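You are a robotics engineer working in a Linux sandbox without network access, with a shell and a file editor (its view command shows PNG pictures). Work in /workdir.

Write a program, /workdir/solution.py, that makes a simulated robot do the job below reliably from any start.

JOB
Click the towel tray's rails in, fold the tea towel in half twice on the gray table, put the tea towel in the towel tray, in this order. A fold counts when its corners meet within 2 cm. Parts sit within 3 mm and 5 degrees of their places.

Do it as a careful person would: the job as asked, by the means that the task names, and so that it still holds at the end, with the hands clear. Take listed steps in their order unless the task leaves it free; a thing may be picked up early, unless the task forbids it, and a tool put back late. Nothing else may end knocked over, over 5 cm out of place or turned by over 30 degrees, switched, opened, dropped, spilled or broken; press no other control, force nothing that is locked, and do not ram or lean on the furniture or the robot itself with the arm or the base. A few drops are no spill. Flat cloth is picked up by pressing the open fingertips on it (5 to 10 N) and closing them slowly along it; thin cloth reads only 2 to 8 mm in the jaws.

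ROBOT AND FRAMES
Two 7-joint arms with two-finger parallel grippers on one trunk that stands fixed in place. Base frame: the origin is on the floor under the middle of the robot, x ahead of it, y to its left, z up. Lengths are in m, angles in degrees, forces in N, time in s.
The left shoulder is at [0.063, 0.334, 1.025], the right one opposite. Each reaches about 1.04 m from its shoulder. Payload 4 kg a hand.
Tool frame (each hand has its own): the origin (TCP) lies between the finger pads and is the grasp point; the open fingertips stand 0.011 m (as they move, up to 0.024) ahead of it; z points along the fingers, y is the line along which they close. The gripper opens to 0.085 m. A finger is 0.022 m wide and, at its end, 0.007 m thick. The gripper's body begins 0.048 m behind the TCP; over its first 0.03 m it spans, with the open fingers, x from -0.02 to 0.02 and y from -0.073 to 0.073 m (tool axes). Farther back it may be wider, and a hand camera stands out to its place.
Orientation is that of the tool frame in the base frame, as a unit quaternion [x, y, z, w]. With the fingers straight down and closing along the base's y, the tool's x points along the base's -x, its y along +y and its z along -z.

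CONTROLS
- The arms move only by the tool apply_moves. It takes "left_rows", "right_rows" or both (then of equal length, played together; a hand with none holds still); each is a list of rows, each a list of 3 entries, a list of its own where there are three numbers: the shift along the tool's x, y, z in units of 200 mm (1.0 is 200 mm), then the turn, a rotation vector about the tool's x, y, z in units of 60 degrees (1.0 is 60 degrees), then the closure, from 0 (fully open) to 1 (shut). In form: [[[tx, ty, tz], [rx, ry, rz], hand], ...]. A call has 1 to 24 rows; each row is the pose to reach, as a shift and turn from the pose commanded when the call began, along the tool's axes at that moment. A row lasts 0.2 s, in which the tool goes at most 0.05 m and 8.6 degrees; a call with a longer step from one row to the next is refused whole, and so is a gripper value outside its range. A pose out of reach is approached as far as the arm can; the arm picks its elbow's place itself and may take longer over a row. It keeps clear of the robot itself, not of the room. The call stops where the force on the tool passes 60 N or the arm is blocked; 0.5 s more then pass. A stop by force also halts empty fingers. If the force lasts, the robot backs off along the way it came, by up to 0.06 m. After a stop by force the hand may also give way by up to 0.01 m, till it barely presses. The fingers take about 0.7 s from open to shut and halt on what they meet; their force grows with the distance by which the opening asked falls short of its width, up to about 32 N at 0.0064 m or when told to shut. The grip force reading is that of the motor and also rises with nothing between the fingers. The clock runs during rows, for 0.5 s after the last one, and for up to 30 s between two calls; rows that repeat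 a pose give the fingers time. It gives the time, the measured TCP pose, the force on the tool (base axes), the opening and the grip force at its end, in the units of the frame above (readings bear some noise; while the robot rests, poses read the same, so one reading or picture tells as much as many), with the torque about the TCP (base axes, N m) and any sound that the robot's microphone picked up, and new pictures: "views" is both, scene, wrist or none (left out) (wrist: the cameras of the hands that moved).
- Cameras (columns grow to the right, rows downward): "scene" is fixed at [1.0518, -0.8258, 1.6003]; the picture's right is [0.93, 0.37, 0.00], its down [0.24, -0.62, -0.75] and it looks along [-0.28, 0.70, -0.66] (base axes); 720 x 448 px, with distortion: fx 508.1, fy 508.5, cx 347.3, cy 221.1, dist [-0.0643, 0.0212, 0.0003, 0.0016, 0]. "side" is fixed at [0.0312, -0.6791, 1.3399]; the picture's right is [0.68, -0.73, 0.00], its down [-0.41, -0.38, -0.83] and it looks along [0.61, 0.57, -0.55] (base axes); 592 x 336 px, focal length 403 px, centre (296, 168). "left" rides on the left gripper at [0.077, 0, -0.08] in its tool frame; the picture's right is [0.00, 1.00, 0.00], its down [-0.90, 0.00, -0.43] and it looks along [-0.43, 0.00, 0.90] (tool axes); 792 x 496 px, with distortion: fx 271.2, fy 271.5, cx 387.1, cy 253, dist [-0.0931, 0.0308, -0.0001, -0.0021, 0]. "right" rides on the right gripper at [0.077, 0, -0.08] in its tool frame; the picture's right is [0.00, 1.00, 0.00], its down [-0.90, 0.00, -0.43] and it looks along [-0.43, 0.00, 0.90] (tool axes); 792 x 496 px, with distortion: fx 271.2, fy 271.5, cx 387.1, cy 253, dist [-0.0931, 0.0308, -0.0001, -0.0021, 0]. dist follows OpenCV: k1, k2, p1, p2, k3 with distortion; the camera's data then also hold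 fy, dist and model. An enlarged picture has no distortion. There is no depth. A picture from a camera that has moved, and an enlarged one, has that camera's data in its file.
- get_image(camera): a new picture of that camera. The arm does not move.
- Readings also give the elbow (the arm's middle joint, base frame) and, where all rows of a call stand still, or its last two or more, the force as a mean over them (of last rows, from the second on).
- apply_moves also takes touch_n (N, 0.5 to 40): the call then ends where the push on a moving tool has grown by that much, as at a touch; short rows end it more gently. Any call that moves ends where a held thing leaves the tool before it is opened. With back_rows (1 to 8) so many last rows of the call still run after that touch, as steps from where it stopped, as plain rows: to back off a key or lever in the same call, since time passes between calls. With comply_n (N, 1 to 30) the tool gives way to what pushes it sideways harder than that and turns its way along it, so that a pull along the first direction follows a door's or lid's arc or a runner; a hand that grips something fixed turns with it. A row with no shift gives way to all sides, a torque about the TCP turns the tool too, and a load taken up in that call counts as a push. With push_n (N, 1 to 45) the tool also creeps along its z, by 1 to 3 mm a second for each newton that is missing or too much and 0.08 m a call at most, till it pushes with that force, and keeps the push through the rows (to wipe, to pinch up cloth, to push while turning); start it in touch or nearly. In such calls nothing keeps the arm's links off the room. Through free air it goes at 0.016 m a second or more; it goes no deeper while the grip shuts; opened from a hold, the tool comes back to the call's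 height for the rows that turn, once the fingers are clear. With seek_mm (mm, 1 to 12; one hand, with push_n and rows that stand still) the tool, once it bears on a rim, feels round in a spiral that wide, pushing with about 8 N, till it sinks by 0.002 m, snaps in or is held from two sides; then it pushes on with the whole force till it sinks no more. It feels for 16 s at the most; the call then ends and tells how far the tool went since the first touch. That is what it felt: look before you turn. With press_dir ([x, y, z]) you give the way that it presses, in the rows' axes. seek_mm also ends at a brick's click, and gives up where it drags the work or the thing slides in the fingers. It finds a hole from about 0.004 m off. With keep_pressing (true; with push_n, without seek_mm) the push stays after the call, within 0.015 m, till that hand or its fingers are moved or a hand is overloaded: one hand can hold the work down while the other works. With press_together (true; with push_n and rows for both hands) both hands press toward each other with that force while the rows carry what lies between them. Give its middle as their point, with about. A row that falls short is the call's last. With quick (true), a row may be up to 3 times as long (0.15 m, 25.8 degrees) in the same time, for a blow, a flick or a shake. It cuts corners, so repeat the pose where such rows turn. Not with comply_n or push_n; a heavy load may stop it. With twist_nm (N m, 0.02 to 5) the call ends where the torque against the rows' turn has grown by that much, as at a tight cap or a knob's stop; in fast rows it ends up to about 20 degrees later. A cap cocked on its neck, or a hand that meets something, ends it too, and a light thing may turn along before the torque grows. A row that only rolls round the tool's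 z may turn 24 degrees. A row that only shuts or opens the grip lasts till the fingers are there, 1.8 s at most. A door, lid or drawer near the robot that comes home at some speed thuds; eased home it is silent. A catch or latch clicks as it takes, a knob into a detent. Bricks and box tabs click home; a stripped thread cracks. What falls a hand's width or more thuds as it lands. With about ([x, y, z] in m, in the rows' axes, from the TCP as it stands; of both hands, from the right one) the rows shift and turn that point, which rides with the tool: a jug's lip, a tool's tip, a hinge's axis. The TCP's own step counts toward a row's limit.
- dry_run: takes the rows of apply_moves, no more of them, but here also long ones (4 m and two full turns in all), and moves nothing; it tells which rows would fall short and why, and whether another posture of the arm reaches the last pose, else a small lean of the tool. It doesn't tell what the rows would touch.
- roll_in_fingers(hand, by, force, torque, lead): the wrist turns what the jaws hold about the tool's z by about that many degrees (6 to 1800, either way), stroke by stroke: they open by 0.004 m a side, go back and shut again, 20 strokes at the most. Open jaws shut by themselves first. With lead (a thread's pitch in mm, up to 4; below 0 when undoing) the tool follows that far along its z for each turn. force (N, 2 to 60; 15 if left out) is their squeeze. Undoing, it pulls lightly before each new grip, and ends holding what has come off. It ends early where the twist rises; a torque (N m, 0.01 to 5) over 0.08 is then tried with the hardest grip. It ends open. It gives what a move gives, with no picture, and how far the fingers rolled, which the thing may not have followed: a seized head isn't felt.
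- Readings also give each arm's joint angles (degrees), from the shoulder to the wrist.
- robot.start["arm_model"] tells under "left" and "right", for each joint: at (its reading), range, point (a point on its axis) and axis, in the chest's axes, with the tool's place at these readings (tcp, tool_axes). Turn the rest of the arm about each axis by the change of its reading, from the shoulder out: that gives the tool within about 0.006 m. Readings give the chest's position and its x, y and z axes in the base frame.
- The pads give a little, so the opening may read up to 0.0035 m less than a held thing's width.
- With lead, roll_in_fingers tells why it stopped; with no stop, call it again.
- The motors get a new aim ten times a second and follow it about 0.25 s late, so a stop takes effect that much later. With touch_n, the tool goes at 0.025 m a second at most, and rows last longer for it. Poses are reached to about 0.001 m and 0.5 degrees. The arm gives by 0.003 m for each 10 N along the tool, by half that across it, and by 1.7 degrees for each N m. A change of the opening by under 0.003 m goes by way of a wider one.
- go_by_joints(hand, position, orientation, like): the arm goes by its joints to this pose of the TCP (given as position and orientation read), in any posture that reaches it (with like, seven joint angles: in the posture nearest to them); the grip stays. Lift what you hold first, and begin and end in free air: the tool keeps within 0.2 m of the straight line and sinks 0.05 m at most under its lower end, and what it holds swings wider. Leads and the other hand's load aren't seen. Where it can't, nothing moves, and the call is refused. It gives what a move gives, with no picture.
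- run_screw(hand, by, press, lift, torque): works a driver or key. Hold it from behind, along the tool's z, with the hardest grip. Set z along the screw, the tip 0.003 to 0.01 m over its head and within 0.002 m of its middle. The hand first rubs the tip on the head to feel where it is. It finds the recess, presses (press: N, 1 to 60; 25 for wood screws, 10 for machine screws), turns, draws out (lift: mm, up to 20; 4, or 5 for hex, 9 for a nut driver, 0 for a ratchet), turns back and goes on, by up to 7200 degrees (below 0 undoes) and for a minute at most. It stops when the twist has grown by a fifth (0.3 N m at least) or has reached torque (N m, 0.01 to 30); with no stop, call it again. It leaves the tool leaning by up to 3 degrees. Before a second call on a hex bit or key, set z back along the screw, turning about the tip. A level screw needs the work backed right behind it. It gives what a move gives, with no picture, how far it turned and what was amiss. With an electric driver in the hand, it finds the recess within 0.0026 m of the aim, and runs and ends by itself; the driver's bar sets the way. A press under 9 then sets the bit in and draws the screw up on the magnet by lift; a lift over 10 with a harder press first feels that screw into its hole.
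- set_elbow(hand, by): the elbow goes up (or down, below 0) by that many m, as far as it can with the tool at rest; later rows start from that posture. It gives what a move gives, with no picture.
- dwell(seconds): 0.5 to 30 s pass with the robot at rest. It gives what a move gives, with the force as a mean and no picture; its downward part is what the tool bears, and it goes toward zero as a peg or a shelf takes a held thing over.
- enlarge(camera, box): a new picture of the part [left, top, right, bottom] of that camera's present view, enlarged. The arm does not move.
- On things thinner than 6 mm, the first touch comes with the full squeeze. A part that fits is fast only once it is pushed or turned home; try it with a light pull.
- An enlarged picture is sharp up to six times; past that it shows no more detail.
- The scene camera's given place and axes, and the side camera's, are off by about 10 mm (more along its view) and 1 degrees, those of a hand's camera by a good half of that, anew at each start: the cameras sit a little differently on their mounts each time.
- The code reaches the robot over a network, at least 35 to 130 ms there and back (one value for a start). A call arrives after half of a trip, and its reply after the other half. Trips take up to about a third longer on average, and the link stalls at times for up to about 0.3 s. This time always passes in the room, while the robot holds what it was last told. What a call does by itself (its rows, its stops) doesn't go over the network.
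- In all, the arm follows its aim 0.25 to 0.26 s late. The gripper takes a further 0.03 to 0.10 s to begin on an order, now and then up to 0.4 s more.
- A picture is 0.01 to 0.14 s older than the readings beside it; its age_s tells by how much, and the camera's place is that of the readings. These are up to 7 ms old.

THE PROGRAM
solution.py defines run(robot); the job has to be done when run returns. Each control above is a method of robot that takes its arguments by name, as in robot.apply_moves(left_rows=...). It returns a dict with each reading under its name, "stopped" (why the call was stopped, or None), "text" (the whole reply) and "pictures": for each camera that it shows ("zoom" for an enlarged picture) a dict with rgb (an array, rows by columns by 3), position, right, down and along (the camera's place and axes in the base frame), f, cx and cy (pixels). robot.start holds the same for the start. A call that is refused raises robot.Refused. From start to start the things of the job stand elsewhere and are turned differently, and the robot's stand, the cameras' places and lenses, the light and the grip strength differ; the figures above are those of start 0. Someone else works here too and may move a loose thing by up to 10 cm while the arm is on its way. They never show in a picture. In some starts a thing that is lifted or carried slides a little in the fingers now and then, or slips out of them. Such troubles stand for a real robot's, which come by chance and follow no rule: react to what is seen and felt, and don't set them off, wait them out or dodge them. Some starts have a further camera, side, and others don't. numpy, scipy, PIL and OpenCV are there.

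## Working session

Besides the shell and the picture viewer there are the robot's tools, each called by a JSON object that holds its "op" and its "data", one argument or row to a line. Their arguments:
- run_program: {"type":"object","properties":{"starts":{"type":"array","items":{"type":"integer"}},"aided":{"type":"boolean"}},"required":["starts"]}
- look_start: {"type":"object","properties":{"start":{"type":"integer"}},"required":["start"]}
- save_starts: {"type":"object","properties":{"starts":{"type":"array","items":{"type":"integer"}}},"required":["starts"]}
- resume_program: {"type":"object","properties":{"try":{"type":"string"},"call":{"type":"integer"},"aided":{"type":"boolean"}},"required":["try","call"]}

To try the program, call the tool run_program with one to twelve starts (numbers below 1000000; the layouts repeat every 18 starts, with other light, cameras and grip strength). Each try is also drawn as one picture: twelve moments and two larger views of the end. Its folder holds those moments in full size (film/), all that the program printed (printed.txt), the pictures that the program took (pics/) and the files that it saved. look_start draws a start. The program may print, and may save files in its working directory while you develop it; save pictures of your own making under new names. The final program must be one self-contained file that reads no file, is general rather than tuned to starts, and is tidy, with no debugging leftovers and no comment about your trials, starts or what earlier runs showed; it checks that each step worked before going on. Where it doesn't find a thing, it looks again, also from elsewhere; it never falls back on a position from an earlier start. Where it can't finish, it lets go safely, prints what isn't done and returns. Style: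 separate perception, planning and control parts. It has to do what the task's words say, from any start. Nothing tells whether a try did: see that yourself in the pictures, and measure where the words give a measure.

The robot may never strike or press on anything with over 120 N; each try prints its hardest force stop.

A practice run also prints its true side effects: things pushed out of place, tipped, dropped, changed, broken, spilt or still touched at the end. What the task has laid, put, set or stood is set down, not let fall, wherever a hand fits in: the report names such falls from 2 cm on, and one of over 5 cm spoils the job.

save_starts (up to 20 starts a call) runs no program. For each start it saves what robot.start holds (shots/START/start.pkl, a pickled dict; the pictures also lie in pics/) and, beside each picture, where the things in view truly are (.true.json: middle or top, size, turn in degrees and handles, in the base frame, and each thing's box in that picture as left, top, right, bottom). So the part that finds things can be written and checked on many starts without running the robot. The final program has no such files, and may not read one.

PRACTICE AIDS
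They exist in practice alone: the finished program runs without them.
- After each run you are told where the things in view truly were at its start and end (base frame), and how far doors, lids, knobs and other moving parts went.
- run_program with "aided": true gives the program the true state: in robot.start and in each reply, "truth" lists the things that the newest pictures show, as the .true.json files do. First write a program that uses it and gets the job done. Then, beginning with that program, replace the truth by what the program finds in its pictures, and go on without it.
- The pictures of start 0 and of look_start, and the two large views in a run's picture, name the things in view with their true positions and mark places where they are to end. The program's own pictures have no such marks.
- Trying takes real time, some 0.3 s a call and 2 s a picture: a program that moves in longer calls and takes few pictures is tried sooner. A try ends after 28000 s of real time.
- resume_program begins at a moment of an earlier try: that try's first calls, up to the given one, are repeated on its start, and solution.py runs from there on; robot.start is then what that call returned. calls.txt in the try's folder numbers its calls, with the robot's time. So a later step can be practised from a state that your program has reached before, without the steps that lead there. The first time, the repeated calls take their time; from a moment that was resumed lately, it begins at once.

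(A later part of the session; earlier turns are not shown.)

{"op": "run_program", "data": {
  "starts": [0,7,10,12,13,14,15,16,17,37,45,52],
  "aided": true
}}

```text
start 0: the program ran to its end; ended at 931 s after 403 calls; force stops 0; side effects: none; picture: runs/081_start0/film.png
truly, at the start (base frame, m): long rail middle [0.654, 0.44, 0.757], turned 83.0 degrees; long rail middle [0.771, 0.302, 0.757], turned -82.0 degrees; short rail middle [0.769, 0.366, 0.757], turned 4.0 degrees; short rail middle [0.687, -0.14, 0.757], turned 24.0 degrees; tea towel middle [0.777, 0.104, 0.758], its own corners [[0.686, 0.204, 0.741], [0.706, 0.049, 0.741], [0.901, 0.025, 0.742], [0.873, 0.233, 0.742]], 23% lying open; gray table top [0.845, 0.025, 0.74], turned -90.0 degrees; towel tray top [0.71, -0.35, 0.749], turned -90.0 degrees; door lever middle [0.339, 0.622, 1.021], turned to -0.0 degrees (shut 0.0, open 40.0)
truly, at the end (base frame, m): long rail middle [0.705, -0.224, 0.766], turned -90.0 degrees; long rail middle [0.704, -0.474, 0.766], turned -90.0 degrees; short rail middle [0.855, -0.35, 0.766], turned 90.0 degrees; short rail middle [0.555, -0.349, 0.766], turned 90.0 degrees; tea towel middle [0.708, -0.347, 0.752], its own corners [[0.592, -0.273, 0.756], [0.591, -0.272, 0.751], [0.592, -0.272, 0.75], [0.592, -0.275, 0.759]], 26% lying open; gray table top [0.845, 0.025, 0.74], turned -90.0 degrees; towel tray top [0.705, -0.349, 0.749], turned -90.0 degrees; towel tray middle [0.705, -0.349, 0.747], turned -90.0 degrees; door lever middle [0.339, 0.622, 1.021], turned to -0.0 degrees (shut 0.0, open 40.0)
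truly, parts that move: door lever turns from 0 (shut) to 40 (open) degrees: -0 at the start, -0 to -0 on the way, -0 at the end
Done: the rails are clicked in and the towel lies in the tray, folded twice.

start 7: the program ran to its end; ended at 828 s after 385 calls; force stops 0; side effects: none; picture: runs/081_start7/film.png
truly, at the start (base frame, m): long rail middle [0.692, 0.395, 0.757], turned -78.0 degrees; long rail middle [0.662, 0.258, 0.757], turned -89.0 degrees; short rail middle [0.65, 0.322, 0.757], turned -174.0 degrees; short rail middle [0.76, -0.23, 0.757], turned 174.0 degrees; tea towel middle [0.745, 0.052, 0.76], its own corners [[0.643, 0.146, 0.741], [0.667, -0.015, 0.741], [0.865, -0.029, 0.741], [0.807, 0.194, 0.741]], 25% lying open; gray table top [0.845, -0.075, 0.74], turned -90.0 degrees; towel tray top [0.71, -0.45, 0.749], turned -90.0 degrees; door lever middle [0.339, 0.522, 1.021], turned to -0.0 degrees (shut 0.0, open 40.0); towel tray middle [0.71, -0.45, 0.747], turned -90.0 degrees
truly, at the end (base frame, m): long rail middle [0.706, -0.321, 0.766], turned 90.0 degrees; long rail middle [0.704, -0.571, 0.766], turned -90.0 degrees; short rail middle [0.855, -0.447, 0.766], turned -91.0 degrees; short rail middle [0.555, -0.444, 0.766], turned 90.0 degrees; tea towel middle [0.716, -0.444, 0.752], its own corners [[0.586, -0.367, 0.75], [0.613, -0.365, 0.751], [0.614, -0.366, 0.75], [0.589, -0.368, 0.752]], 27% lying open; gray table top [0.845, -0.075, 0.74], turned -90.0 degrees; towel tray top [0.705, -0.446, 0.749], turned -90.0 degrees; door lever middle [0.339, 0.522, 1.021], turned to -0.0 degrees (shut 0.0, open 40.0); towel tray middle [0.705, -0.446, 0.747], turned -90.0 degrees
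truly, parts that move: door lever turns from 0 (shut) to 40 (open) degrees: -0 at the start, -0 to -0 on the way, -0 at the end
Done: the rails are clicked in and the towel lies in the tray, folded twice.

start 10: the program ran to its end; ended at 912 s after 416 calls; force stops 0; side effects: none; picture: runs/081_start10/film.png
truly, at the start (base frame, m): long rail middle [0.753, 0.423, 0.757], turned -91.0 degrees; long rail middle [0.684, 0.317, 0.757], turned 95.0 degrees; short rail middle [0.761, 0.392, 0.757], turned 0.0 degrees; short rail middle [0.757, -0.173, 0.757], turned -5.0 degrees; tea towel middle [0.777, 0.104, 0.758], its own corners [[0.686, 0.204, 0.741], [0.706, 0.049, 0.741], [0.901, 0.025, 0.742], [0.873, 0.233, 0.742]], 23% lying open; gray table top [0.845, 0.025, 0.74], turned -90.0 degrees; towel tray top [0.71, -0.35, 0.749], turned -90.0 degrees; door lever middle [0.339, 0.622, 1.021], turned to -0.0 degrees (shut 0.0, open 40.0); towel tray middle [0.71, -0.35, 0.747], turned -90.0 degrees
truly, at the end (base frame, m): long rail middle [0.706, -0.224, 0.766], turned 90.0 degrees; long rail middle [0.707, -0.474, 0.766], turned 90.0 degrees; short rail middle [0.856, -0.349, 0.766], turned 90.0 degrees; short rail middle [0.556, -0.35, 0.766], turned -90.0 degrees; tea towel middle [0.714, -0.347, 0.752], its own corners [[0.596, -0.276, 0.754], [0.595, -0.271, 0.75], [0.603, -0.27, 0.75], [0.596, -0.276, 0.756]], 26% lying open; gray table top [0.845, 0.025, 0.74], turned -90.0 degrees; towel tray top [0.706, -0.349, 0.749], turned -90.0 degrees; towel tray middle [0.706, -0.349, 0.747], turned -90.0 degrees; door lever middle [0.339, 0.622, 1.021], turned to -0.0 degrees (shut 0.0, open 40.0)
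truly, parts that move: door lever turns from 0 (shut) to 40 (open) degrees: -0 at the start, -0 to -0 on the way, -0 at the end
Done: the rails are clicked in and the towel lies in the tray, folded twice.

start 12: the program ran to its end; ended at 846 s after 392 calls; force stops 0; side effects: none; picture: runs/081_start12/film.png
truly, at the start (base frame, m): long rail middle [0.662, 0.322, 0.757], turned 80.0 degrees; long rail middle [0.659, 0.385, 0.757], turned -85.0 degrees; short rail middle [0.751, 0.247, 0.757], turned 167.0 degrees; short rail middle [0.661, -0.105, 0.757], turned -119.0 degrees; tea towel middle [0.777, 0.054, 0.758], its own corners [[0.686, 0.154, 0.741], [0.706, -0.001, 0.741], [0.901, -0.025, 0.742], [0.873, 0.183, 0.742]], 23% lying open; gray table top [0.845, -0.025, 0.74], turned -90.0 degrees; towel tray top [0.71, -0.4, 0.749], turned -90.0 degrees; door lever middle [0.339, 0.572, 1.021], turned to -0.0 degrees (shut 0.0, open 40.0); towel tray middle [0.71, -0.4, 0.747], turned -90.0 degrees
truly, at the end (base frame, m): long rail middle [0.707, -0.524, 0.766], turned -90.0 degrees; long rail middle [0.707, -0.274, 0.766], turned -90.0 degrees; short rail middle [0.857, -0.398, 0.766], turned 90.0 degrees; short rail middle [0.557, -0.399, 0.766], turned -90.0 degrees; tea towel middle [0.716, -0.401, 0.752], its own corners [[0.593, -0.33, 0.755], [0.601, -0.326, 0.751], [0.601, -0.324, 0.75], [0.596, -0.331, 0.757]], 26% lying open; gray table top [0.845, -0.025, 0.74], turned -90.0 degrees; towel tray top [0.707, -0.399, 0.749], turned -90.0 degrees; towel tray middle [0.707, -0.399, 0.747], turned -90.0 degrees; door lever middle [0.339, 0.572, 1.021], turned to -0.0 degrees (shut 0.0, open 40.0)
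truly, parts that move: door lever turns from 0 (shut) to 40 (open) degrees: -0 at the start, -0 to -0 on the way, -0 at the end
Towel: the fingers have no hold of the towel; looking again.
Done: the rails are clicked in and the towel lies in the tray, folded twice.

start 13: the program ran to its end; ended at 992 s after 445 calls; force stops 0; side effects: none; picture: runs/081_start13/film.png
truly, at the start (base frame, m): long rail middle [0.749, 0.433, 0.757], turned 94.0 degrees; long rail middle [0.739, 0.333, 0.757], turned -87.0 degrees; short rail middle [0.657, 0.383, 0.757], turned 8.0 degrees; short rail middle [0.652, -0.081, 0.757], turned -56.0 degrees; tea towel middle [0.777, 0.104, 0.758], its own corners [[0.686, 0.204, 0.741], [0.706, 0.049, 0.741], [0.901, 0.025, 0.742], [0.873, 0.233, 0.742]], 23% lying open; gray table top [0.845, 0.025, 0.74], turned -90.0 degrees; towel tray top [0.71, -0.35, 0.749], turned -90.0 degrees; towel tray middle [0.71, -0.35, 0.747], turned -90.0 degrees; door lever middle [0.339, 0.622, 1.021], turned to -0.0 degrees (shut 0.0, open 40.0)
truly, at the end (base frame, m): long rail middle [0.706, -0.228, 0.766], turned -90.0 degrees; long rail middle [0.705, -0.478, 0.766], turned -90.0 degrees; short rail middle [0.856, -0.353, 0.766], turned 90.0 degrees; short rail middle [0.556, -0.352, 0.766], turned -91.0 degrees; tea towel middle [0.72, -0.351, 0.752], its own corners [[0.615, -0.275, 0.764], [0.61, -0.278, 0.751], [0.596, -0.273, 0.75], [0.616, -0.278, 0.765]], 26% lying open; gray table top [0.845, 0.025, 0.74], turned -90.0 degrees; towel tray top [0.706, -0.353, 0.749], turned -90.0 degrees; towel tray middle [0.706, -0.353, 0.747], turned -90.0 degrees; door lever middle [0.339, 0.622, 1.021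], turned to -0.0 degrees (shut 0.0, open 40.0)
truly, parts that move: door lever turns from 0 (shut) to 40 (open) degrees: -0 at the start, -0 to -0 on the way, -0 at the end
Not done: the rails are in, but the towel does not lie folded twice in the tray (the corners no longer meet).

start 14: the program ran to its end; ended at 1039 s after 496 calls; force stops 0; side effects: none; picture: runs/081_start14/film.png
truly, at the start (base frame, m): long rail middle [0.704, 0.512, 0.757], turned 88.0 degrees; long rail middle [0.739, 0.442, 0.757], turned -85.0 degrees; short rail middle [0.655, 0.288, 0.757], turned -154.0 degrees; short rail middle [0.731, -0.119, 0.757], turned 146.0 degrees; tea towel middle [0.777, 0.104, 0.758], its own corners [[0.686, 0.204, 0.741], [0.706, 0.049, 0.741], [0.901, 0.025, 0.742], [0.873, 0.233, 0.742]], 23% lying open; gray table top [0.845, 0.025, 0.74], turned -90.0 degrees; towel tray top [0.71, -0.35, 0.749], turned -90.0 degrees; door lever middle [0.339, 0.622, 1.021], turned to -0.0 degrees (shut 0.0, open 40.0); towel tray middle [0.71, -0.35, 0.747], turned -90.0 degrees
truly, at the end (base frame, m): long rail middle [0.705, -0.226, 0.766], turned 90.0 degrees; long rail middle [0.704, -0.476, 0.766], turned 90.0 degrees; short rail middle [0.855, -0.352, 0.766], turned -90.0 degrees; short rail middle [0.555, -0.35, 0.766], turned 90.0 degrees; tea towel middle [0.721, -0.352, 0.752], its own corners [[0.606, -0.275, 0.755], [0.607, -0.274, 0.751], [0.607, -0.272, 0.75], [0.606, -0.276, 0.758]], 26% lying open; gray table top [0.845, 0.025, 0.74], turned -90.0 degrees; towel tray top [0.705, -0.351, 0.749], turned -90.0 degrees; towel tray middle [0.705, -0.351, 0.747], turned -90.0 degrees; door lever middle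 [0.339, 0.622, 1.021], turned to -0.0 degrees (shut 0.0, open 40.0)
truly, parts that move: door lever turns from 0 (shut) to 40 (open) degrees: -0 at the start, -0 to -0 on the way, -0 at the end
Rails: a rail was hemmed in; looking again.
Done: the rails are clicked in and the towel lies in the tray, folded twice.

start 15: the program ran to its end; ended at 1985 s after 1171 calls; force stops 0; side effects: none; picture: runs/081_start15/film.png
truly, at the start (base frame, m): long rail middle [0.678, 0.438, 0.757], turned 80.0 degrees; long rail middle [0.763, 0.352, 0.757], turned -85.0 degrees; short rail middle [0.656, 0.218, 0.757], turned 156.0 degrees; short rail middle [0.719, -0.182, 0.757], turned 30.0 degrees; tea towel middle [0.797, 0.05, 0.759], its own corners [[0.691, 0.141, 0.741], [0.729, -0.023, 0.741], [0.914, -0.037, 0.741], [0.843, 0.186, 0.741]], 24% lying open; gray table top [0.845, -0.025, 0.74], turned -90.0 degrees; towel tray top [0.71, -0.4, 0.749], turned -90.0 degrees; door lever middle [0.339, 0.572, 1.021], turned to -0.0 degrees (shut 0.0, open 40.0); towel tray middle [0.71, -0.4, 0.747], turned -90.0 degrees
truly, at the end (base frame, m): long rail middle [0.678, 0.438, 0.757], turned 80.0 degrees; long rail middle [0.763, 0.352, 0.757], turned -85.0 degrees; short rail middle [0.656, 0.218, 0.757], turned 156.0 degrees; short rail middle [0.571, -0.376, 0.772], turned 76.0 degrees; tea towel middle [0.797, 0.05, 0.759], its own corners [[0.691, 0.141, 0.741], [0.729, -0.023, 0.741], [0.914, -0.037, 0.741], [0.843, 0.186, 0.741]], 24% lying open; gray table top [0.845, -0.025, 0.74], turned -90.0 degrees; towel tray top [0.71, -0.4, 0.749], turned -90.0 degrees; towel tray middle [0.71, -0.4, 0.747], turned -90.0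 degrees; door lever middle [0.339, 0.572, 1.021], turned to -0.0 degrees (shut 0.0, open 40.0)
truly, parts that move: door lever turns from 0 (shut) to 40 (open) degrees: -0 at the start, -0 to -0 on the way, -0 at the end
Rails: a rail slipped out of the fingers; looking again.
Rails: a pose was out of reach; looking again.
Rails: a pose was out of reach; looking again.
Rails: a pose was out of reach; looking again.
Rails: a pose was out of reach; looking again.
Rails: a pose was out of reach; looking again.
Rails: a pose was out of reach; looking again.
Rails: a pose was out of reach; looking again.
Rails: a pose was out of reach; looking again.
Rails: a pose was out of reach; looking again.
Rails: a pose was out of reach; looking again.
Rails: a pose was out of reach; looking again.
Rails: a pose was out of reach; looking again.
Rails: a pose was out of reach; looking again.
Rails: a pose was out of reach; looking again.
Rails: a pose was out of reach; looking again.
Rails: a pose was out of reach; looking again.
Rails: a pose was out of reach; looking again.
Rails: a pose was out of reach; looking again.
Rails: a pose was out of reach; looking again.
Rails: a pose was out of reach; looking again.
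Rails: a pose was out of reach; looking again.
Rails: a pose was out of reach; looking again.
Rails: a pose was out of reach; looking again.
Rails: a pose was out of reach; looking again.
Rails: a pose was out of reach; looking again.
Rails: a pose was out of reach; looking again.
Rails: a pose was out of reach; looking again.
Rails: a pose was out of reach; looking again.
Rails: a pose was out of reach; looking again.
Rails: a pose was out of reach; looking again.
Rails: a pose was out of reach; looking again.
Rails: a pose was out of reach; looking again.
Rails: a pose was out of reach; looking again.
Rails: a pose was out of reach; looking again.
Rails: a pose was out of reach; looking again.
Rails: a pose was out of reach; looking again.
Rails: a pose was out of reach; looking again.
Rails: a pose was out of reach; looking again.
Rails: a pose was out of reach; looking again.
Rails: a pose was out of reach; looking again.
Rails: a pose was out of reach; looking again.
Rails: a pose was out of reach; looking again.
Rails: a pose was out of reach; looking again.
Rails: a pose was out of reach; looking again.
Rails: a pose was out of reach; looking again.
Rails: a pose was out of reach; looking again.
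Rails: a pose was out of reach; looking again.
Rails: a pose was out of reach; looking again.
Rails: a pose was out of reach; looking again.
Not done: the rails are not all clicked in, and the towel is neither folded nor in the tray (only 0 of the 4 rails are in).

start 16: the program ran to its end; ended at 846 s after 375 calls; force stops 0; side effects: none; picture: runs/081_start16/film.png
truly, at the start (base frame, m): long rail middle [0.715, 0.478, 0.757], turned 77.0 degrees; long rail middle [0.706, 0.293, 0.757], turned -88.0 degrees; short rail middle [0.698, 0.332, 0.757], turned 3.0 degrees; short rail middle [0.715, -0.06, 0.757], turned 168.0 degrees; tea towel middle [0.777, 0.104, 0.758], its own corners [[0.686, 0.204, 0.741], [0.706, 0.049, 0.741], [0.901, 0.025, 0.742], [0.873, 0.233, 0.742]], 23% lying open; gray table top [0.845, 0.025, 0.74], turned -90.0 degrees; towel tray top [0.71, -0.35, 0.749], turned -90.0 degrees; door lever middle [0.339, 0.622, 1.021], turned to -0.0 degrees (shut 0.0, open 40.0)
truly, at the end (base frame, m): long rail middle [0.712, -0.232, 0.766], turned -90.0 degrees; long rail middle [0.713, -0.482, 0.766], turned -90.0 degrees; short rail middle [0.863, -0.357, 0.766], turned 90.0 degrees; short rail middle [0.563, -0.357, 0.766], turned 90.0 degrees; tea towel middle [0.603, 0.065, 0.737], its own corners [[0.502, 0.259, 0.746], [0.48, -0.12, 0.713], [0.788, -0.097, 0.741], [0.732, 0.317, 0.741]], 79% lying open; gray table top [0.845, 0.025, 0.74], turned -90.0 degrees; towel tray top [0.713, -0.357, 0.749], turned -90.0 degrees; towel tray middle [0.713, -0.357, 0.747], turned -90.0 degrees; door lever middle [0.339, 0.622, 1.021], turned to -0.0 degrees (shut 0.0, open 40.0)
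truly, parts that move: door lever turns from 0 (shut) to 40 (open) degrees: -0 at the start, -0 to -0 on the way, -0 at the end
Towel: the fingers have no hold of the towel; looking again.
Towel: the towel would not lie flat; looking again.
Not done: the rails are in, but the towel does not lie folded twice in the tray (it is not folded twice).

start 17: the program ran to its end; ended at 920 s after 426 calls; force stops 0; side effects: none; picture: runs/081_start17/film.png
truly, at the start (base frame, m): long rail middle [0.663, 0.469, 0.757], turned 77.0 degrees; long rail middle [0.706, 0.255, 0.757], turned -80.0 degrees; short rail middle [0.625, 0.347, 0.757], turned 12.0 degrees; short rail middle [0.724, -0.122, 0.757], turned -156.0 degrees; tea towel middle [0.777, 0.104, 0.758], its own corners [[0.686, 0.204, 0.741], [0.706, 0.049, 0.741], [0.901, 0.025, 0.742], [0.873, 0.233, 0.742]], 23% lying open; gray table top [0.845, 0.025, 0.74], turned -90.0 degrees; towel tray top [0.71, -0.35, 0.749], turned -90.0 degrees; door lever middle [0.339, 0.622, 1.021], turned to -0.0 degrees (shut 0.0, open 40.0); towel tray middle [0.71, -0.35, 0.747], turned -90.0 degrees
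truly, at the end (base frame, m): long rail middle [0.811, -0.191, 0.766], turned -109.0 degrees; long rail middle [0.732, -0.428, 0.766], turned 72.0 degrees; short rail middle [0.914, -0.357, 0.766], turned 71.0 degrees; short rail middle [0.629, -0.262, 0.766], turned -109.0 degrees; tea towel middle [0.71, 0.242, 0.745], its own corners [[0.832, 0.305, 0.742], [0.858, 0.314, 0.749], [0.655, 0.132, 0.741], [0.829, 0.305, 0.741]], 29% lying open; gray table top [0.845, 0.025, 0.74], turned -90.0 degrees; towel tray top [0.771, -0.309, 0.749], turned -108.0 degrees; towel tray middle [0.771, -0.309, 0.747], turned -108.0 degrees; door lever middle [0.339, 0.622, 1.021], turned to -0.0 degrees (shut 0.0, open 40.0)
truly, parts that move: door lever turns from 0 (shut) to 40 (open) degrees: -0 at the start, -0 to -0 on the way, -0 at the end
Towel: the corners of the second fold do not meet; looking again.
Towel: a pose was out of reach; looking again.
Not done: the rails are in, but the towel does not lie folded twice in the tray (it is not folded twice).

start 37: the program ran to its end; ended at 1231 s after 521 calls; force stops 0; side effects: none; picture: runs/081_start37/film.png
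truly, at the start (base frame, m): long rail middle [0.679, 0.36, 0.757], turned -79.0 degrees; long rail middle [0.746, 0.425, 0.757], turned 91.0 degrees; short rail middle [0.714, 0.175, 0.757], turned -15.0 degrees; short rail middle [0.766, -0.222, 0.757], turned 22.0 degrees; tea towel middle [0.777, 0.004, 0.758], its own corners [[0.686, 0.104, 0.741], [0.706, -0.051, 0.741], [0.901, -0.075, 0.742], [0.873, 0.133, 0.742]], 23% lying open; gray table top [0.845, -0.075, 0.74], turned -90.0 degrees; towel tray top [0.71, -0.45, 0.749], turned -90.0 degrees; door lever middle [0.339, 0.522, 1.021], turned to -0.0 degrees (shut 0.0, open 40.0); towel tray middle [0.71, -0.45, 0.747], turned -90.0 degrees
truly, at the end (base frame, m): long rail middle [0.709, -0.576, 0.766], turned 90.0 degrees; long rail middle [0.709, -0.326, 0.766], turned -90.0 degrees; short rail middle [0.859, -0.451, 0.766], turned -90.0 degrees; short rail middle [0.559, -0.451, 0.766], turned 90.0 degrees; tea towel middle [0.726, -0.452, 0.752], its own corners [[0.61, -0.375, 0.753], [0.615, -0.377, 0.751], [0.616, -0.373, 0.75], [0.607, -0.374, 0.757]], 26% lying open; gray table top [0.845, -0.075, 0.74], turned -90.0 degrees; towel tray top [0.709, -0.451, 0.749], turned -90.0 degrees; towel tray middle [0.709, -0.451, 0.747], turned -90.0 degrees
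truly, parts that move: door lever turns from 0 (shut) to 40 (open) degrees: -0 at the start, -0 to -0 on the way, -0 at the end
Towel: the towel would not lie flat; looking again.
Done: the rails are clicked in and the towel lies in the tray, folded twice.

start 45: the program ran to its end; ended at 1063 s after 473 calls; force stops 0; side effects: none; picture: runs/081_start45/film.png
truly, at the start (base frame, m): long rail middle [0.663, 0.345, 0.757], turned -95.0 degrees; long rail middle [0.735, 0.421, 0.757], turned -104.0 degrees; short rail middle [0.651, 0.189, 0.757], turned -161.0 degrees; short rail middle [0.766, -0.289, 0.757], turned 180.0 degrees; tea towel middle [0.777, 0.004, 0.758], its own corners [[0.686, 0.104, 0.741], [0.706, -0.051, 0.741], [0.901, -0.075, 0.742], [0.873, 0.133, 0.742]], 23% lying open; gray table top [0.845, -0.075, 0.74], turned -90.0 degrees; towel tray top [0.71, -0.45, 0.749], turned -90.0 degrees; door lever middle [0.339, 0.522, 1.021], turned to -0.0 degrees (shut 0.0, open 40.0); towel tray middle [0.71, -0.45, 0.747], turned -90.0 degrees
truly, at the end (base frame, m): long rail middle [0.716, -0.575, 0.766], turned -90.0 degrees; long rail middle [0.715, -0.325, 0.766], turned 90.0 degrees; short rail middle [0.866, -0.45, 0.766], turned 90.0 degrees; short rail middle [0.566, -0.451, 0.766], turned 90.0 degrees; tea towel middle [0.738, -0.456, 0.753], its own corners [[0.616, -0.392, 0.755], [0.626, -0.385, 0.75], [0.627, -0.381, 0.75], [0.604, -0.404, 0.751]], 26% lying open; gray table top [0.845, -0.075, 0.74], turned -90.0 degrees; towel tray top [0.716, -0.45, 0.749], turned -90.0 degrees; door lever middle [0.339, 0.522, 1.021], turned to -0.0 degrees (shut 0.0, open 40.0); towel tray middle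 [0.716, -0.45, 0.747], turned -90.0 degrees
truly, parts that move: door lever turns from 0 (shut) to 40 (open) degrees: -0 at the start, -0 to -0 on the way, -0 at the end
Rails: stopped in row 10 (left hand): the held thing left the tool; the commanded pose is now the measured one; looking again.
Rails: stopped in row 14 (right hand): the held thing left the tool; the commanded pose is now the measured one; looking again.
Towel: stopped in row 4 (right hand): the held thing left the tool; the commanded pose is now the measured one; looking again.
Not done: the rails are in, but the towel does not lie folded twice in the tray (the corners no longer meet).

start 52: the program ran to its end; ended at 1006 s after 441 calls; force stops 0; side effects: none; picture: runs/081_start52/film.png
truly, at the start (base frame, m): long rail middle [0.715, 0.478, 0.757], turned 77.0 degrees; long rail middle [0.706, 0.293, 0.757], turned -88.0 degrees; short rail middle [0.698, 0.332, 0.757], turned 3.0 degrees; short rail middle [0.715, -0.06, 0.757], turned 168.0 degrees; tea towel middle [0.777, 0.104, 0.758], its own corners [[0.686, 0.204, 0.741], [0.706, 0.049, 0.741], [0.901, 0.025, 0.742], [0.873, 0.233, 0.742]], 23% lying open; gray table top [0.845, 0.025, 0.74], turned -90.0 degrees; towel tray top [0.71, -0.35, 0.749], turned -90.0 degrees; door lever middle [0.339, 0.622, 1.021], turned to -0.0 degrees (shut 0.0, open 40.0)
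truly, at the end (base frame, m): long rail middle [0.706, -0.219, 0.766], turned -89.0 degrees; long rail middle [0.708, -0.469, 0.766], turned 91.0 degrees; short rail middle [0.857, -0.343, 0.766], turned 91.0 degrees; short rail middle [0.557, -0.345, 0.766], turned 91.0 degrees; tea towel middle [0.717, -0.34, 0.752], its own corners [[0.598, -0.263, 0.753], [0.6, -0.263, 0.751], [0.603, -0.261, 0.751], [0.599, -0.266, 0.756]], 26% lying open; gray table top [0.845, 0.025, 0.74], turned -90.0 degrees; towel tray top [0.707, -0.344, 0.749], turned -89.0 degrees; towel tray middle [0.707, -0.344, 0.747], turned -89.0 degrees; door lever middle [0.339, 0.622, 1.021], turned to -0.0 degrees (shut 0.0, open 40.0)
truly, parts that move: door lever turns from 0 (shut) to 40 (open) degrees: -0 at the start, -0 to -0 on the way, -0 at the end
Done: the rails are clicked in and the towel lies in the tray, folded twice.
```

```bash
cd /workdir; ./tws 081_start0 081_start7 081_start10 081_start12 081_start13 081_start14 | cut -c1-190; grep -c leant runs/081*/log.txt | tr '\n' ' '
```

```text
081_start0 m0.94 m0.92 
  01 32 12 01 s 32 01 12 32 s 32
  p327 f0 [0.476 0.477 0.337 0.34  0.582 0.586] rag 0.004 open 1.0 
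  p341 f1 [0.461 0.478 0.172 0.169 0.506 0.494] rag 0.011 gap 3 
  p350 f1 [0.173 0.169 0.466 0.453 0.488 0.493] rag 0.017 gap 6 
     JAWS[0.003,0.0027] true [[938,96,743],[474,91,743],[494,84,740],[937,94,741]] 
     far[[0.763,-0.068],[0.764,0.101]][[0.765,-0.07],[0.765,0.105]] true [[762,100,743],[516,91,983],[515,85,963],[761,98,741]] 
     farbite0.008(np.float64(0.7451643900416328),np.float64(0.018557140015149874),0.025,90,0) true [[762,100,743],[516,91,983],[515,85,963],[761,98,741]] 
  p372 f2 [0.179 0.167 0.242 0.242 0.297 0.297] rag 0.009 gap 20 [[-4,4,-11],[0,0,0],[-7,-5,6],[-5,2,-13]] 
  p379 f2 [0.181 0.17  0.244 0.246 0.303 0.3  ] rag 0.006 gap 19 [[-4,3,-10],[0,0,0],[-8,-5,6],[-5,1,-12]] 
  p402 f2 [0.163 0.168 0.238 0.237 0.29  0.29 ] rag 0.006 gap 9 [[1,-1,5],[0,0,0],[1,0,-1],[1,-3,8]]  
081_start7 m0.93 m0.91 
  01 32 12 01 32 s 32
  p293 f0 [0.474 0.478 0.338 0.341 0.587 0.581] rag 0.004 open 1.0 
  p308 f1 [0.483 0.476 0.169 0.173 0.51  0.509] rag 0.007 gap 7 
  p317 f1 [0.173 0.175 0.47  0.463 0.506 0.49 ] rag 0.005 gap 8 
     JAWS[0.0029,0.011] true [[936,29,743],[474,23,744],[469,17,743],[935,27,741]] 
     far[[0.768,-0.129],[0.75,0.052]][[0.758,-0.128],[0.762,0.046]] true [[761,41,743],[517,22,980],[516,16,988],[759,39,741]] 
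     farbite0.009(np.float64(0.7360814059636053),np.float64(-0.04133415532209071),0.025,90,0) true [[761,41,743],[517,22,980],[516,16,988],[759,39,741]] 
  p340 f2 [0.178 0.177 0.242 0.243 0.303 0.298] rag 0.005 gap 13 [[11,-6,-5],[0,0,0],[0,-5,1],[7,-8,-7]] 
  p347 f2 [0.174 0.179 0.243 0.246 0.304 0.299] rag 0.005 gap 12 [[10,-6,-5],[0,0,0],[0,-5,0],[6,-7,-7]] 
  p384 f2 [0.16  0.165 0.246 0.238 0.289 0.294] rag 0.003 gap 28 [[-27,-2,-1],[0,0,0],[1,-1,-1],[-24,-3,1]]  
081_start10 m0.97 m0.94 
  01 32 12 01 s 32 12 32 s 32
  p321 f0 [0.478 0.478 0.338 0.342 0.588 0.586] rag 0.005 open 1.0 
  p335 f1 [0.479 0.478 0.171 0.171 0.507 0.509] rag 0.006 gap 3 
  p344 f1 [0.171 0.172 0.453 0.458 0.48  0.494] rag 0.014 gap 5 
  p354 f1 [0.175 0.175 0.442 0.464 0.49  0.481] rag 0.008 gap 7 
  p364 f1 [0.169 0.176 0.438 0.443 0.476 0.47 ] rag 0.009 gap 6 
     JAWS[0.0029,0.0021] true [[930,115,743],[462,116,746],[472,120,744],[929,115,741]] 
     far[[0.758,-0.045],[0.756,0.129]][[0.756,-0.04],[0.758,0.131]] true [[755,124,743],[517,116,993],[517,120,986],[754,124,741]] 
     farbite-0.005(np.float64(0.7437114956436128),np.float64(0.042799096195243566),0.025,90,0) true [[755,124,743],[517,116,993],[517,120,986],[754,124,741]] 
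  p385 f2 [0.177 0.17  0.233 0.249 0.292 0.301] rag 0.005 gap 14 [[-8,3,-9],[0,0,0],[-7,1,-1],[-9,4,-11]] 
  p392 f2 [0.174 0.171 0.235 0.249 0.292 0.302] rag 0.005 gap 14 [[-8,2,-9],[0,0,0],[-7,0,-1],[-9,2,-11]] 
  p415 f2 [0.166 0.168 0.233 0.238 0.289 0.288] rag 0.006 gap 11 [[1,-5,4],[0,0,0],[8,1,0],[1,-5,6]]  
081_start12 
  ## Towel: the fingers have no hold of the towel; looking again. m0.97 m0.95 
  01 32 12 01 32 s 32 s 32
  p310 f0 [0.474 0.477 0.337 0.338 0.585 0.581] rag 0.007 open 1.0 
  p324 f1 [0.483 0.472 0.172 0.172 0.507 0.509] rag 0.009 gap 6 
  p333 f1 [0.173 0.172 0.459 0.443 0.478 0.488] rag 0.025 gap 9 
     JAWS[0.0025,0.0026] true [[933,88,742],[472,76,744],[466,74,744],[930,86,741]] 
     far[[0.756,-0.083],[0.753,0.096]][[0.757,-0.067],[0.753,0.095]] true [[752,89,743],[515,76,983],[514,74,991],[749,87,741]] 
     farbite0.009(np.float64(0.7331227888086608),np.float64(0.006126668007009645),0.025,90,0) true [[752,89,743],[515,76,983],[514,74,991],[749,87,741]] 
  p354 f2 [0.178 0.171 0.242 0.244 0.299 0.298] rag 0.008 gap 12 [[-2,-2,-6],[0,0,0],[1,-1,2],[-6,-2,-8]] 
  p361 f2 [0.179 0.173 0.245 0.245 0.303 0.3  ] rag 0.005 gap 11 [[-1,-2,-6],[0,0,0],[1,-1,2],[-5,-2,-8]] 
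  p391 f2 [0.155 0.167 0.233 0.236 0.283 0.286] rag 0.009 gap 11 [[-8,-4,4],[0,0,0],[0,2,-1],[-5,-5,6]]  
081_start13 m0.94 m0.92 
  01 32 12 01 s 32 01 s 32 12 01 32 s 32
  p351 f0 [0.468 0.476 0.328 0.338 0.575 0.579] rag 0.009 open 0.99 
  p365 f1 [0.472 0.474 0.171 0.172 0.504 0.501] rag 0.007 gap 4 
  p374 f1 [0.173 0.172 0.463 0.464 0.491 0.498] rag 0.006 gap 4 
  p383 f1 [0.176 0.172 0.449 0.457 0.486 0.484] rag 0.006 gap 5 
  p393 f1 [0.175 0.172 0.439 0.452 0.484 0.472] rag 0.006 gap 5 
     JAWS[0.0031,0.0036] true [[932,119,743],[483,117,740],[494,118,723],[930,115,741]] 
     far[[0.733,-0.045],[0.736,0.13]][[0.737,-0.046],[0.744,0.127]] true [[744,123,743],[516,117,976],[505,119,948],[743,119,741]] 
     farbite-0.005(np.float64(0.7269715737831702),np.float64(0.041054428839785606),0.025,90,0) true [[744,123,743],[516,117,976],[505,119,948],[743,119,741]] 
  p414 f2 [0.157 0.18  0.216 0.233 0.285 0.276] rag 0.015 gap 41 [[0,8,-13],[0,0,0],[-39,1,-2],[-2,4,-15]] 
  p421 f2 [0.18  0.173 0.236 0.228 0.286 0.296] rag 0.016 gap 40 [[0,8,-13],[0,0,0],[-39,2,-2],[-1,4,-15]] 
  p444 f2 [0.14  0.167 0.243 0.244 0.279 0.296] rag 0.016 gap 25 [[5,3,13],[0,0,0],[-14,5,-1],[6,0,14]]  
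081_start14 m0.94 m0.92 
  01 32 12 01 s 32 01 s 32 01 s 32
  p405 f0 [0.475 0.478 0.336 0.341 0.584 0.585] rag 0.006 open 1.0 
  p420 f1 [0.478 0.469 0.168 0.172 0.502 0.504] rag 0.010 gap 8 
  p429 f1 [0.166 0.168 0.46  0.473 0.493 0.498] rag 0.011 gap 9 
     JAWS[0.0029,0.0026] true [[931,95,764],[474,90,742],[493,90,737],[932,94,762]] 
     far[[0.771,-0.061],[0.761,0.118]][[0.772,-0.058],[0.762,0.111]] true [[761,108,743],[518,90,978],[516,90,961],[761,108,741]] 
     farbite0.005(np.float64(0.7455446042055475),np.float64(0.025047469890647735),0.025,90,0) true [[761,108,743],[518,90,978],[516,90,961],[761,108,741]] 
  p451 f2 [0.179 0.172 0.241 0.243 0.298 0.299] rag 0.009 gap 16 [[-4,2,-9],[0,0,0],[-5,3,5],[-4,2,-11]] 
  p458 f2 [0.18  0.174 0.243 0.246 0.305 0.3  ] rag 0.007 gap 16 [[-4,2,-9],[0,0,0],[-5,3,5],[-4,2,-11]] 
  p495 f2 [0.162 0.168 0.233 0.238 0.287 0.287] rag 0.005 gap 9 [[-1,-1,4],[0,0,0],[0,2,-1],[-1,-2,7]]  
runs/081_start0/log.txt:0 runs/081_start10/log.txt:0 runs/081_start12/log.txt:0 runs/081_start13/log.txt:0 runs/081_start14/log.txt:0 runs/081_start15/log.txt:0 runs/081_start16/log.txt:0 runs/081_start17/log.txt:0 runs/081_start37/log.txt:0 runs/081_start45/log.txt:0 runs/081_start52/log.txt:0 runs/081_start7/log.txt:0 
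```

```bash
cd /workdir && ./tws 081_start16 081_start17 081_start37 081_start45 081_start52 | cut -c1-190
```

```text
081_start16 
  ## Towel: the fingers have no hold of the towel; looking again. 
  ## Towel: the towel would not lie flat; looking again. 01 32 12 01 s 01 s 32 01 s 32 01 s 32 01 s 
  p364 f0 [0.43  0.444 0.341 0.301 0.533 0.551] rag 0.009 open 0.85
081_start17 m0.97 m0.93 
  01 32 12 01 s 32 01 12
  p300 f0 [0.472 0.471 0.34  0.34  0.584 0.578] rag 0.006 open 0.99 
  p314 f1 [0.468 0.472 0.172 0.171 0.507 0.493] rag 0.013 gap 8 
  p323 f1 [0.174 0.174 0.437 0.472 0.472 0.5  ] rag 0.034 gap 14 
  p333 f1 [0.174 0.175 0.441 0.476 0.493 0.487] rag 0.010 gap 14 
  p341 f1 [0.173 0.173 0.435 0.449 0.478 0.472] rag 0.008 gap 12 
     JAWS[0.0018,0.0106] true [[925,92,749],[457,83,743],[487,85,696],[921,90,744]] 
     far[[0.759,-0.064],[0.751,0.111]][[0.738,-0.076],[0.756,0.109]] true [[752,105,742],[516,82,998],[540,-110,815],[747,103,741]] 
     farbite-0.007(np.float64(0.7403930396389632),np.float64(0.02238857922939757),0.025,90,0) true [[752,105,742],[516,82,998],[540,-110,815],[747,103,741]] 
  p362 f2 [0.165 0.191 0.212 0.242 0.281 0.295] rag 0.032 gap 241 [[-24,9,-4],[0,0,0],[-161,-180,-6],[-30,7,-6]] 
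  ## Towel: the corners of the second fold do not meet; looking again. 
  ## Towel: a pose was out of reach; looking again. 01 32 12 01 32 02 01 32 s 
  p422 f0 [0.17  0.195 0.229 0.259 0.293 0.315] rag 0.036 open 0.29
081_start37 
  ## Towel: the towel would not lie flat; looking again. m0.94 m0.94 
  01 32 12 01 s 32 01 s 32 01 s 32 01 s 12 03 s 32 12 s 32 03 s 32
  p435 f0 [0.469 0.477 0.336 0.336 0.583 0.577] rag 0.006 open 1.0 
  p449 f1 [0.475 0.476 0.173 0.171 0.505 0.507] rag 0.007 gap 15 
  p458 f1 [0.171 0.171 0.472 0.471 0.507 0.496] rag 0.004 gap 23 
     JAWS[0.0026,0.0024] true [[943,23,743],[479,18,744],[471,18,744],[944,23,741]] 
     far[[0.766,-0.143],[0.761,0.035]][[0.767,-0.148],[0.763,0.03]] true [[759,25,743],[517,19,976],[516,18,987],[762,25,741]] 
     farbite0.005(np.float64(0.745724509662458),np.float64(-0.05648445289754307),0.025,90,0) true [[759,25,743],[517,19,976],[516,18,987],[762,25,741]] 
  p482 f2 [0.18  0.168 0.24  0.243 0.297 0.299] rag 0.005 gap 15 [[-1,1,-7],[0,0,0],[1,-1,6],[2,0,-9]] 
  p490 f2 [0.18  0.17  0.241 0.245 0.3   0.298] rag 0.005 gap 14 [[-1,1,-6],[0,0,0],[1,-1,6],[2,0,-8]] 
  p520 f2 [0.161 0.166 0.238 0.24  0.288 0.291] rag 0.006 gap 11 [[-5,2,2],[0,0,0],[1,4,-1],[-8,3,6]]  
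081_start45 
  ## Towel: stopped in row 4 (right hand): the held thing left the tool; the commanded pose is now the measured one; looking again. m0.95 m0.96 
  01 32 12 01 s 03 01 32 s 32 s 32 03 s 32
  p381 f0 [0.463 0.478 0.339 0.342 0.582 0.579] rag 0.009 open 0.99 
  p396 f1 [0.475 0.458 0.166 0.172 0.487 0.505] rag 0.016 gap 10 
  p405 f1 [0.168 0.171 0.434 0.474 0.482 0.486] rag 0.036 gap 12 
     JAWS[0.0027,0.0029] true [[940,25,745],[473,16,744],[469,20,743],[942,24,743]] 
     far[[0.762,-0.133],[0.757,0.026]][[0.764,-0.132],[0.756,0.041]] true [[754,35,742],[518,17,984],[517,20,991],[756,33,741]] 
     farbite0.009(np.float64(0.7363142969096247),np.float64(-0.046025321004015254),0.025,90,0) true [[754,35,742],[518,17,984],[517,20,991],[756,33,741]] 
  p428 f2 [0.177 0.173 0.242 0.244 0.299 0.3  ] rag 0.006 gap 12 [[-7,0,-6],[0,0,0],[-1,4,4],[-5,-1,-7]] 
  p435 f2 [0.175 0.173 0.241 0.244 0.296 0.301] rag 0.011 gap 12 [[-7,1,-6],[0,0,0],[-1,4,4],[-4,0,-7]] 
  p472 f2 [0.173 0.167 0.241 0.214 0.274 0.293] rag 0.022 gap 32 [[-10,-7,5],[0,0,0],[1,4,0],[-22,-19,1]]  
081_start52 m0.96 m0.94 
  01 32 12 01 s 32 01 12 32 13 32 12 32 s 32
  p350 f0 [0.474 0.481 0.34  0.342 0.59  0.583] rag 0.005 open 1.0 
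  p365 f1 [0.48  0.475 0.172 0.174 0.51  0.506] rag 0.005 gap 5 
  p374 f1 [0.173 0.169 0.445 0.475 0.484 0.498] rag 0.030 gap 7 
     JAWS[0.0029,0.0027] true [[944,126,743],[475,122,744],[470,120,743],[941,123,741]] 
     far[[0.765,-0.038],[0.761,0.134]][[0.76,-0.036],[0.765,0.136]] true [[760,130,743],[516,121,979],[515,120,987],[758,128,741]] 
     farbite0.005(np.float64(0.7469903635652705),np.float64(0.048918015584901706),0.025,90,0) true [[760,130,743],[516,121,979],[515,120,987],[758,128,741]] 
  p396 f2 [0.18  0.173 0.244 0.246 0.303 0.301] rag 0.007 gap 13 [[-8,-2,-3],[0,0,0],[-1,1,2],[-12,-4,-4]] 
  p403 f2 [0.175 0.175 0.249 0.247 0.303 0.304] rag 0.006 gap 13 [[-8,-2,-3],[0,0,0],[0,0,2],[-11,-4,-4]] 
  p440 f2 [0.161 0.165 0.236 0.237 0.287 0.288] rag 0.004 gap 8 [[-2,0,2],[0,0,0],[3,2,0],[-1,-3,5]]  
```

```bash
cd /workdir && cat sp; ./sp 4 480 081_start14
```

```text
#!/usr/bin/env python
# sp cols width RUN:i,j,k ... : the i-th spreading looks of runs
import sys,re; sys.path.insert(0,'/workdir/dev')
from lib import *
ims=[];names=[]
for a in sys.argv[3:]:
    r,n=a.split(':'); L=open(f'/workdir/runs/{r}/log.txt').read().split('\n'); ks=[int(L[i-1].split()[0]) for i,l in enumerate(L) if l.startswith('sheet 0')]
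    for i in (range(len(ks)) if n=='' else map(int,n.split(','))):
        v=view(glob.glob(f'/workdir/runs/{r}/p{ks[i]:03d}_*.pkl')[0]); ims.append(ortho(v,0.42,0.95,-0.32,0.38)); names.append(f'{r[4:]}:{i} p{ks[i]}')
mo.mont(ims,int(sys.argv[1]),int(sys.argv[2]),'/workdir/v/m.png',names)Traceback (most recent call last):
  File "/workdir/./sp", line 7, in <module>
    r,n=a.split(':'); L=open(f'/workdir/runs/{r}/log.txt').read().split('\n'); ks=[int(L[i-1].split()[0]) for i,l in enumerate(L) if l.startswith('sheet 0')]
    ^^^
ValueError: not enough values to unpack (expected 2, got 1)
```

```bash
cd /workdir && ./sp 5 380 081_start14:
```

```text
(no output)
```

View /workdir/v/m.png

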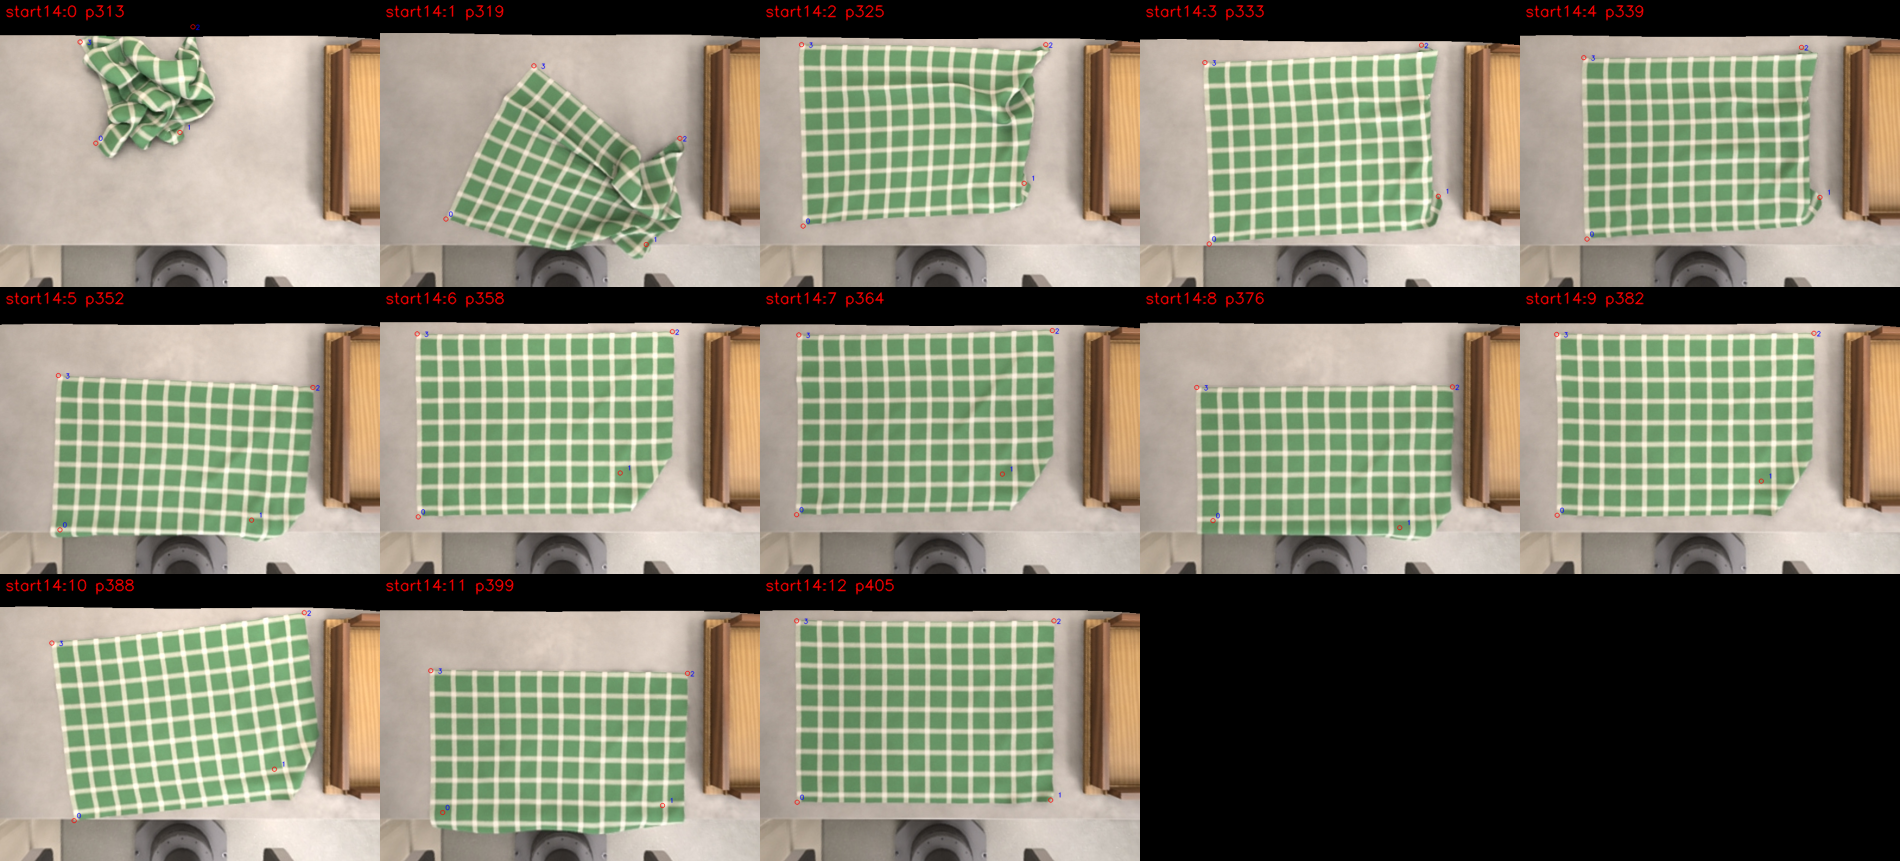

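```bash
cd /workdir && grep -n -i -A14 "def .*sweep" src_v*/*.py | cut -c1-190 | head -70; ./sp 6 320 081_start16: 081_start37:0,1,2,3,4,5,6,7,8,9,10,11,12,13,14,15,16,17
```

```text
src_v1/42_plan_towel.py:92:    def _sweep(self, sheet, shortest):
src_v1/42_plan_towel.py-93-        """An edge that stays short has an end tucked under. Drawing the cloth briskly away from that end unrolls it."""
src_v1/42_plan_towel.py-94-        sides = [pair for pair in EDGES if len({*pair, *shortest}) == 3]
src_v1/42_plan_towel.py-95-        pair = min(sides, key=lambda pair: (self.swept.count(pair), -norm((sheet.corners - self.goal)[list(pair)]).max()))
src_v1/42_plan_towel.py-96-        self.swept.append(pair)
src_v1/42_plan_towel.py-97-        self.pulled += [None] * 3
src_v1/42_plan_towel.py-98-        self.stretched.clear()
src_v1/42_plan_towel.py-99-        first, second = sheet.corners[list(pair)]
src_v1/42_plan_towel.py-100-        inward = sheet.middle - (first + second) / 2
src_v1/42_plan_towel.py-101-        starts = [corner + 0.05 * unit(other - corner) + 0.1 * unit(inward) for corner, other in ((first, second), (second, first))]
src_v1/42_plan_towel.py-102-        return [(start, start + 0.8 * inward) for start in starts]
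src_v1/42_plan_towel.py-103-
src_v1/42_plan_towel.py-104-
src_v1/42_plan_towel.py-105-def stroke_attitudes(hand, stroke, table):
src_v1/42_plan_towel.py-106-    """The attitudes, each as (cost, lean, axes), in which this hand can draw its fingertips along a stroke."""
--
src_v2/42_plan_towel.py:92:    def _sweep(self, sheet, shortest):
src_v2/42_plan_towel.py-93-        """An edge that stays short has an end tucked under. Drawing the cloth briskly away from that end unrolls it."""
src_v2/42_plan_towel.py-94-        sides = [pair for pair in EDGES if len({*pair, *shortest}) == 3]
src_v2/42_plan_towel.py-95-        pair = min(sides, key=lambda pair: (self.swept.count(pair), -norm((sheet.corners - self.goal)[list(pair)]).max()))
src_v2/42_plan_towel.py-96-        self.swept.append(pair)
src_v2/42_plan_towel.py-97-        self.pulled += [None] * 3
src_v2/42_plan_towel.py-98-        self.stretched.clear()
src_v2/42_plan_towel.py-99-        first, second = sheet.corners[list(pair)]
src_v2/42_plan_towel.py-100-        inward = sheet.middle - (first + second) / 2
src_v2/42_plan_towel.py-101-        starts = [corner + 0.05 * unit(other - corner) + 0.1 * unit(inward) for corner, other in ((first, second), (second, first))]
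src_v2/42_plan_towel.py-102-        return [(start, start + 0.8 * inward) for start in starts]
src_v2/42_plan_towel.py-103-
src_v2/42_plan_towel.py-104-
src_v2/42_plan_towel.py-105-def stroke_attitudes(hand, stroke, table):
src_v2/42_plan_towel.py-106-    """The attitudes, each as (cost, lean, axes), in which this hand can draw its fingertips along a stroke."""
--
src_v3/42_plan_towel.py:92:    def _sweep(self, sheet, shortest):
src_v3/42_plan_towel.py-93-        """An edge that stays short has an end tucked under. Drawing the cloth briskly away from that end unrolls it."""
src_v3/42_plan_towel.py-94-        sides = [pair for pair in EDGES if len({*pair, *shortest}) == 3]
src_v3/42_plan_towel.py-95-        pair = min(sides, key=lambda pair: (self.swept.count(pair), -norm((sheet.corners - self.goal)[list(pair)]).max()))
src_v3/42_plan_towel.py-96-        self.swept.append(pair)
src_v3/42_plan_towel.py-97-        self.pulled += [None] * 3
src_v3/42_plan_towel.py-98-        self.stretched.clear()
src_v3/42_plan_towel.py-99-        first, second = sheet.corners[list(pair)]
src_v3/42_plan_towel.py-100-        inward = sheet.middle - (first + second) / 2
src_v3/42_plan_towel.py-101-        starts = [corner + 0.05 * unit(other - corner) + 0.1 * unit(inward) for corner, other in ((first, second), (second, first))]
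src_v3/42_plan_towel.py-102-        return [(start, start + 0.8 * inward) for start in starts]
src_v3/42_plan_towel.py-103-
src_v3/42_plan_towel.py-104-
src_v3/42_plan_towel.py-105-def stroke_attitudes(hand, stroke, table):
src_v3/42_plan_towel.py-106-    """The attitudes, each as (cost, lean, axes), in which this hand can draw its fingertips along a stroke."""
```

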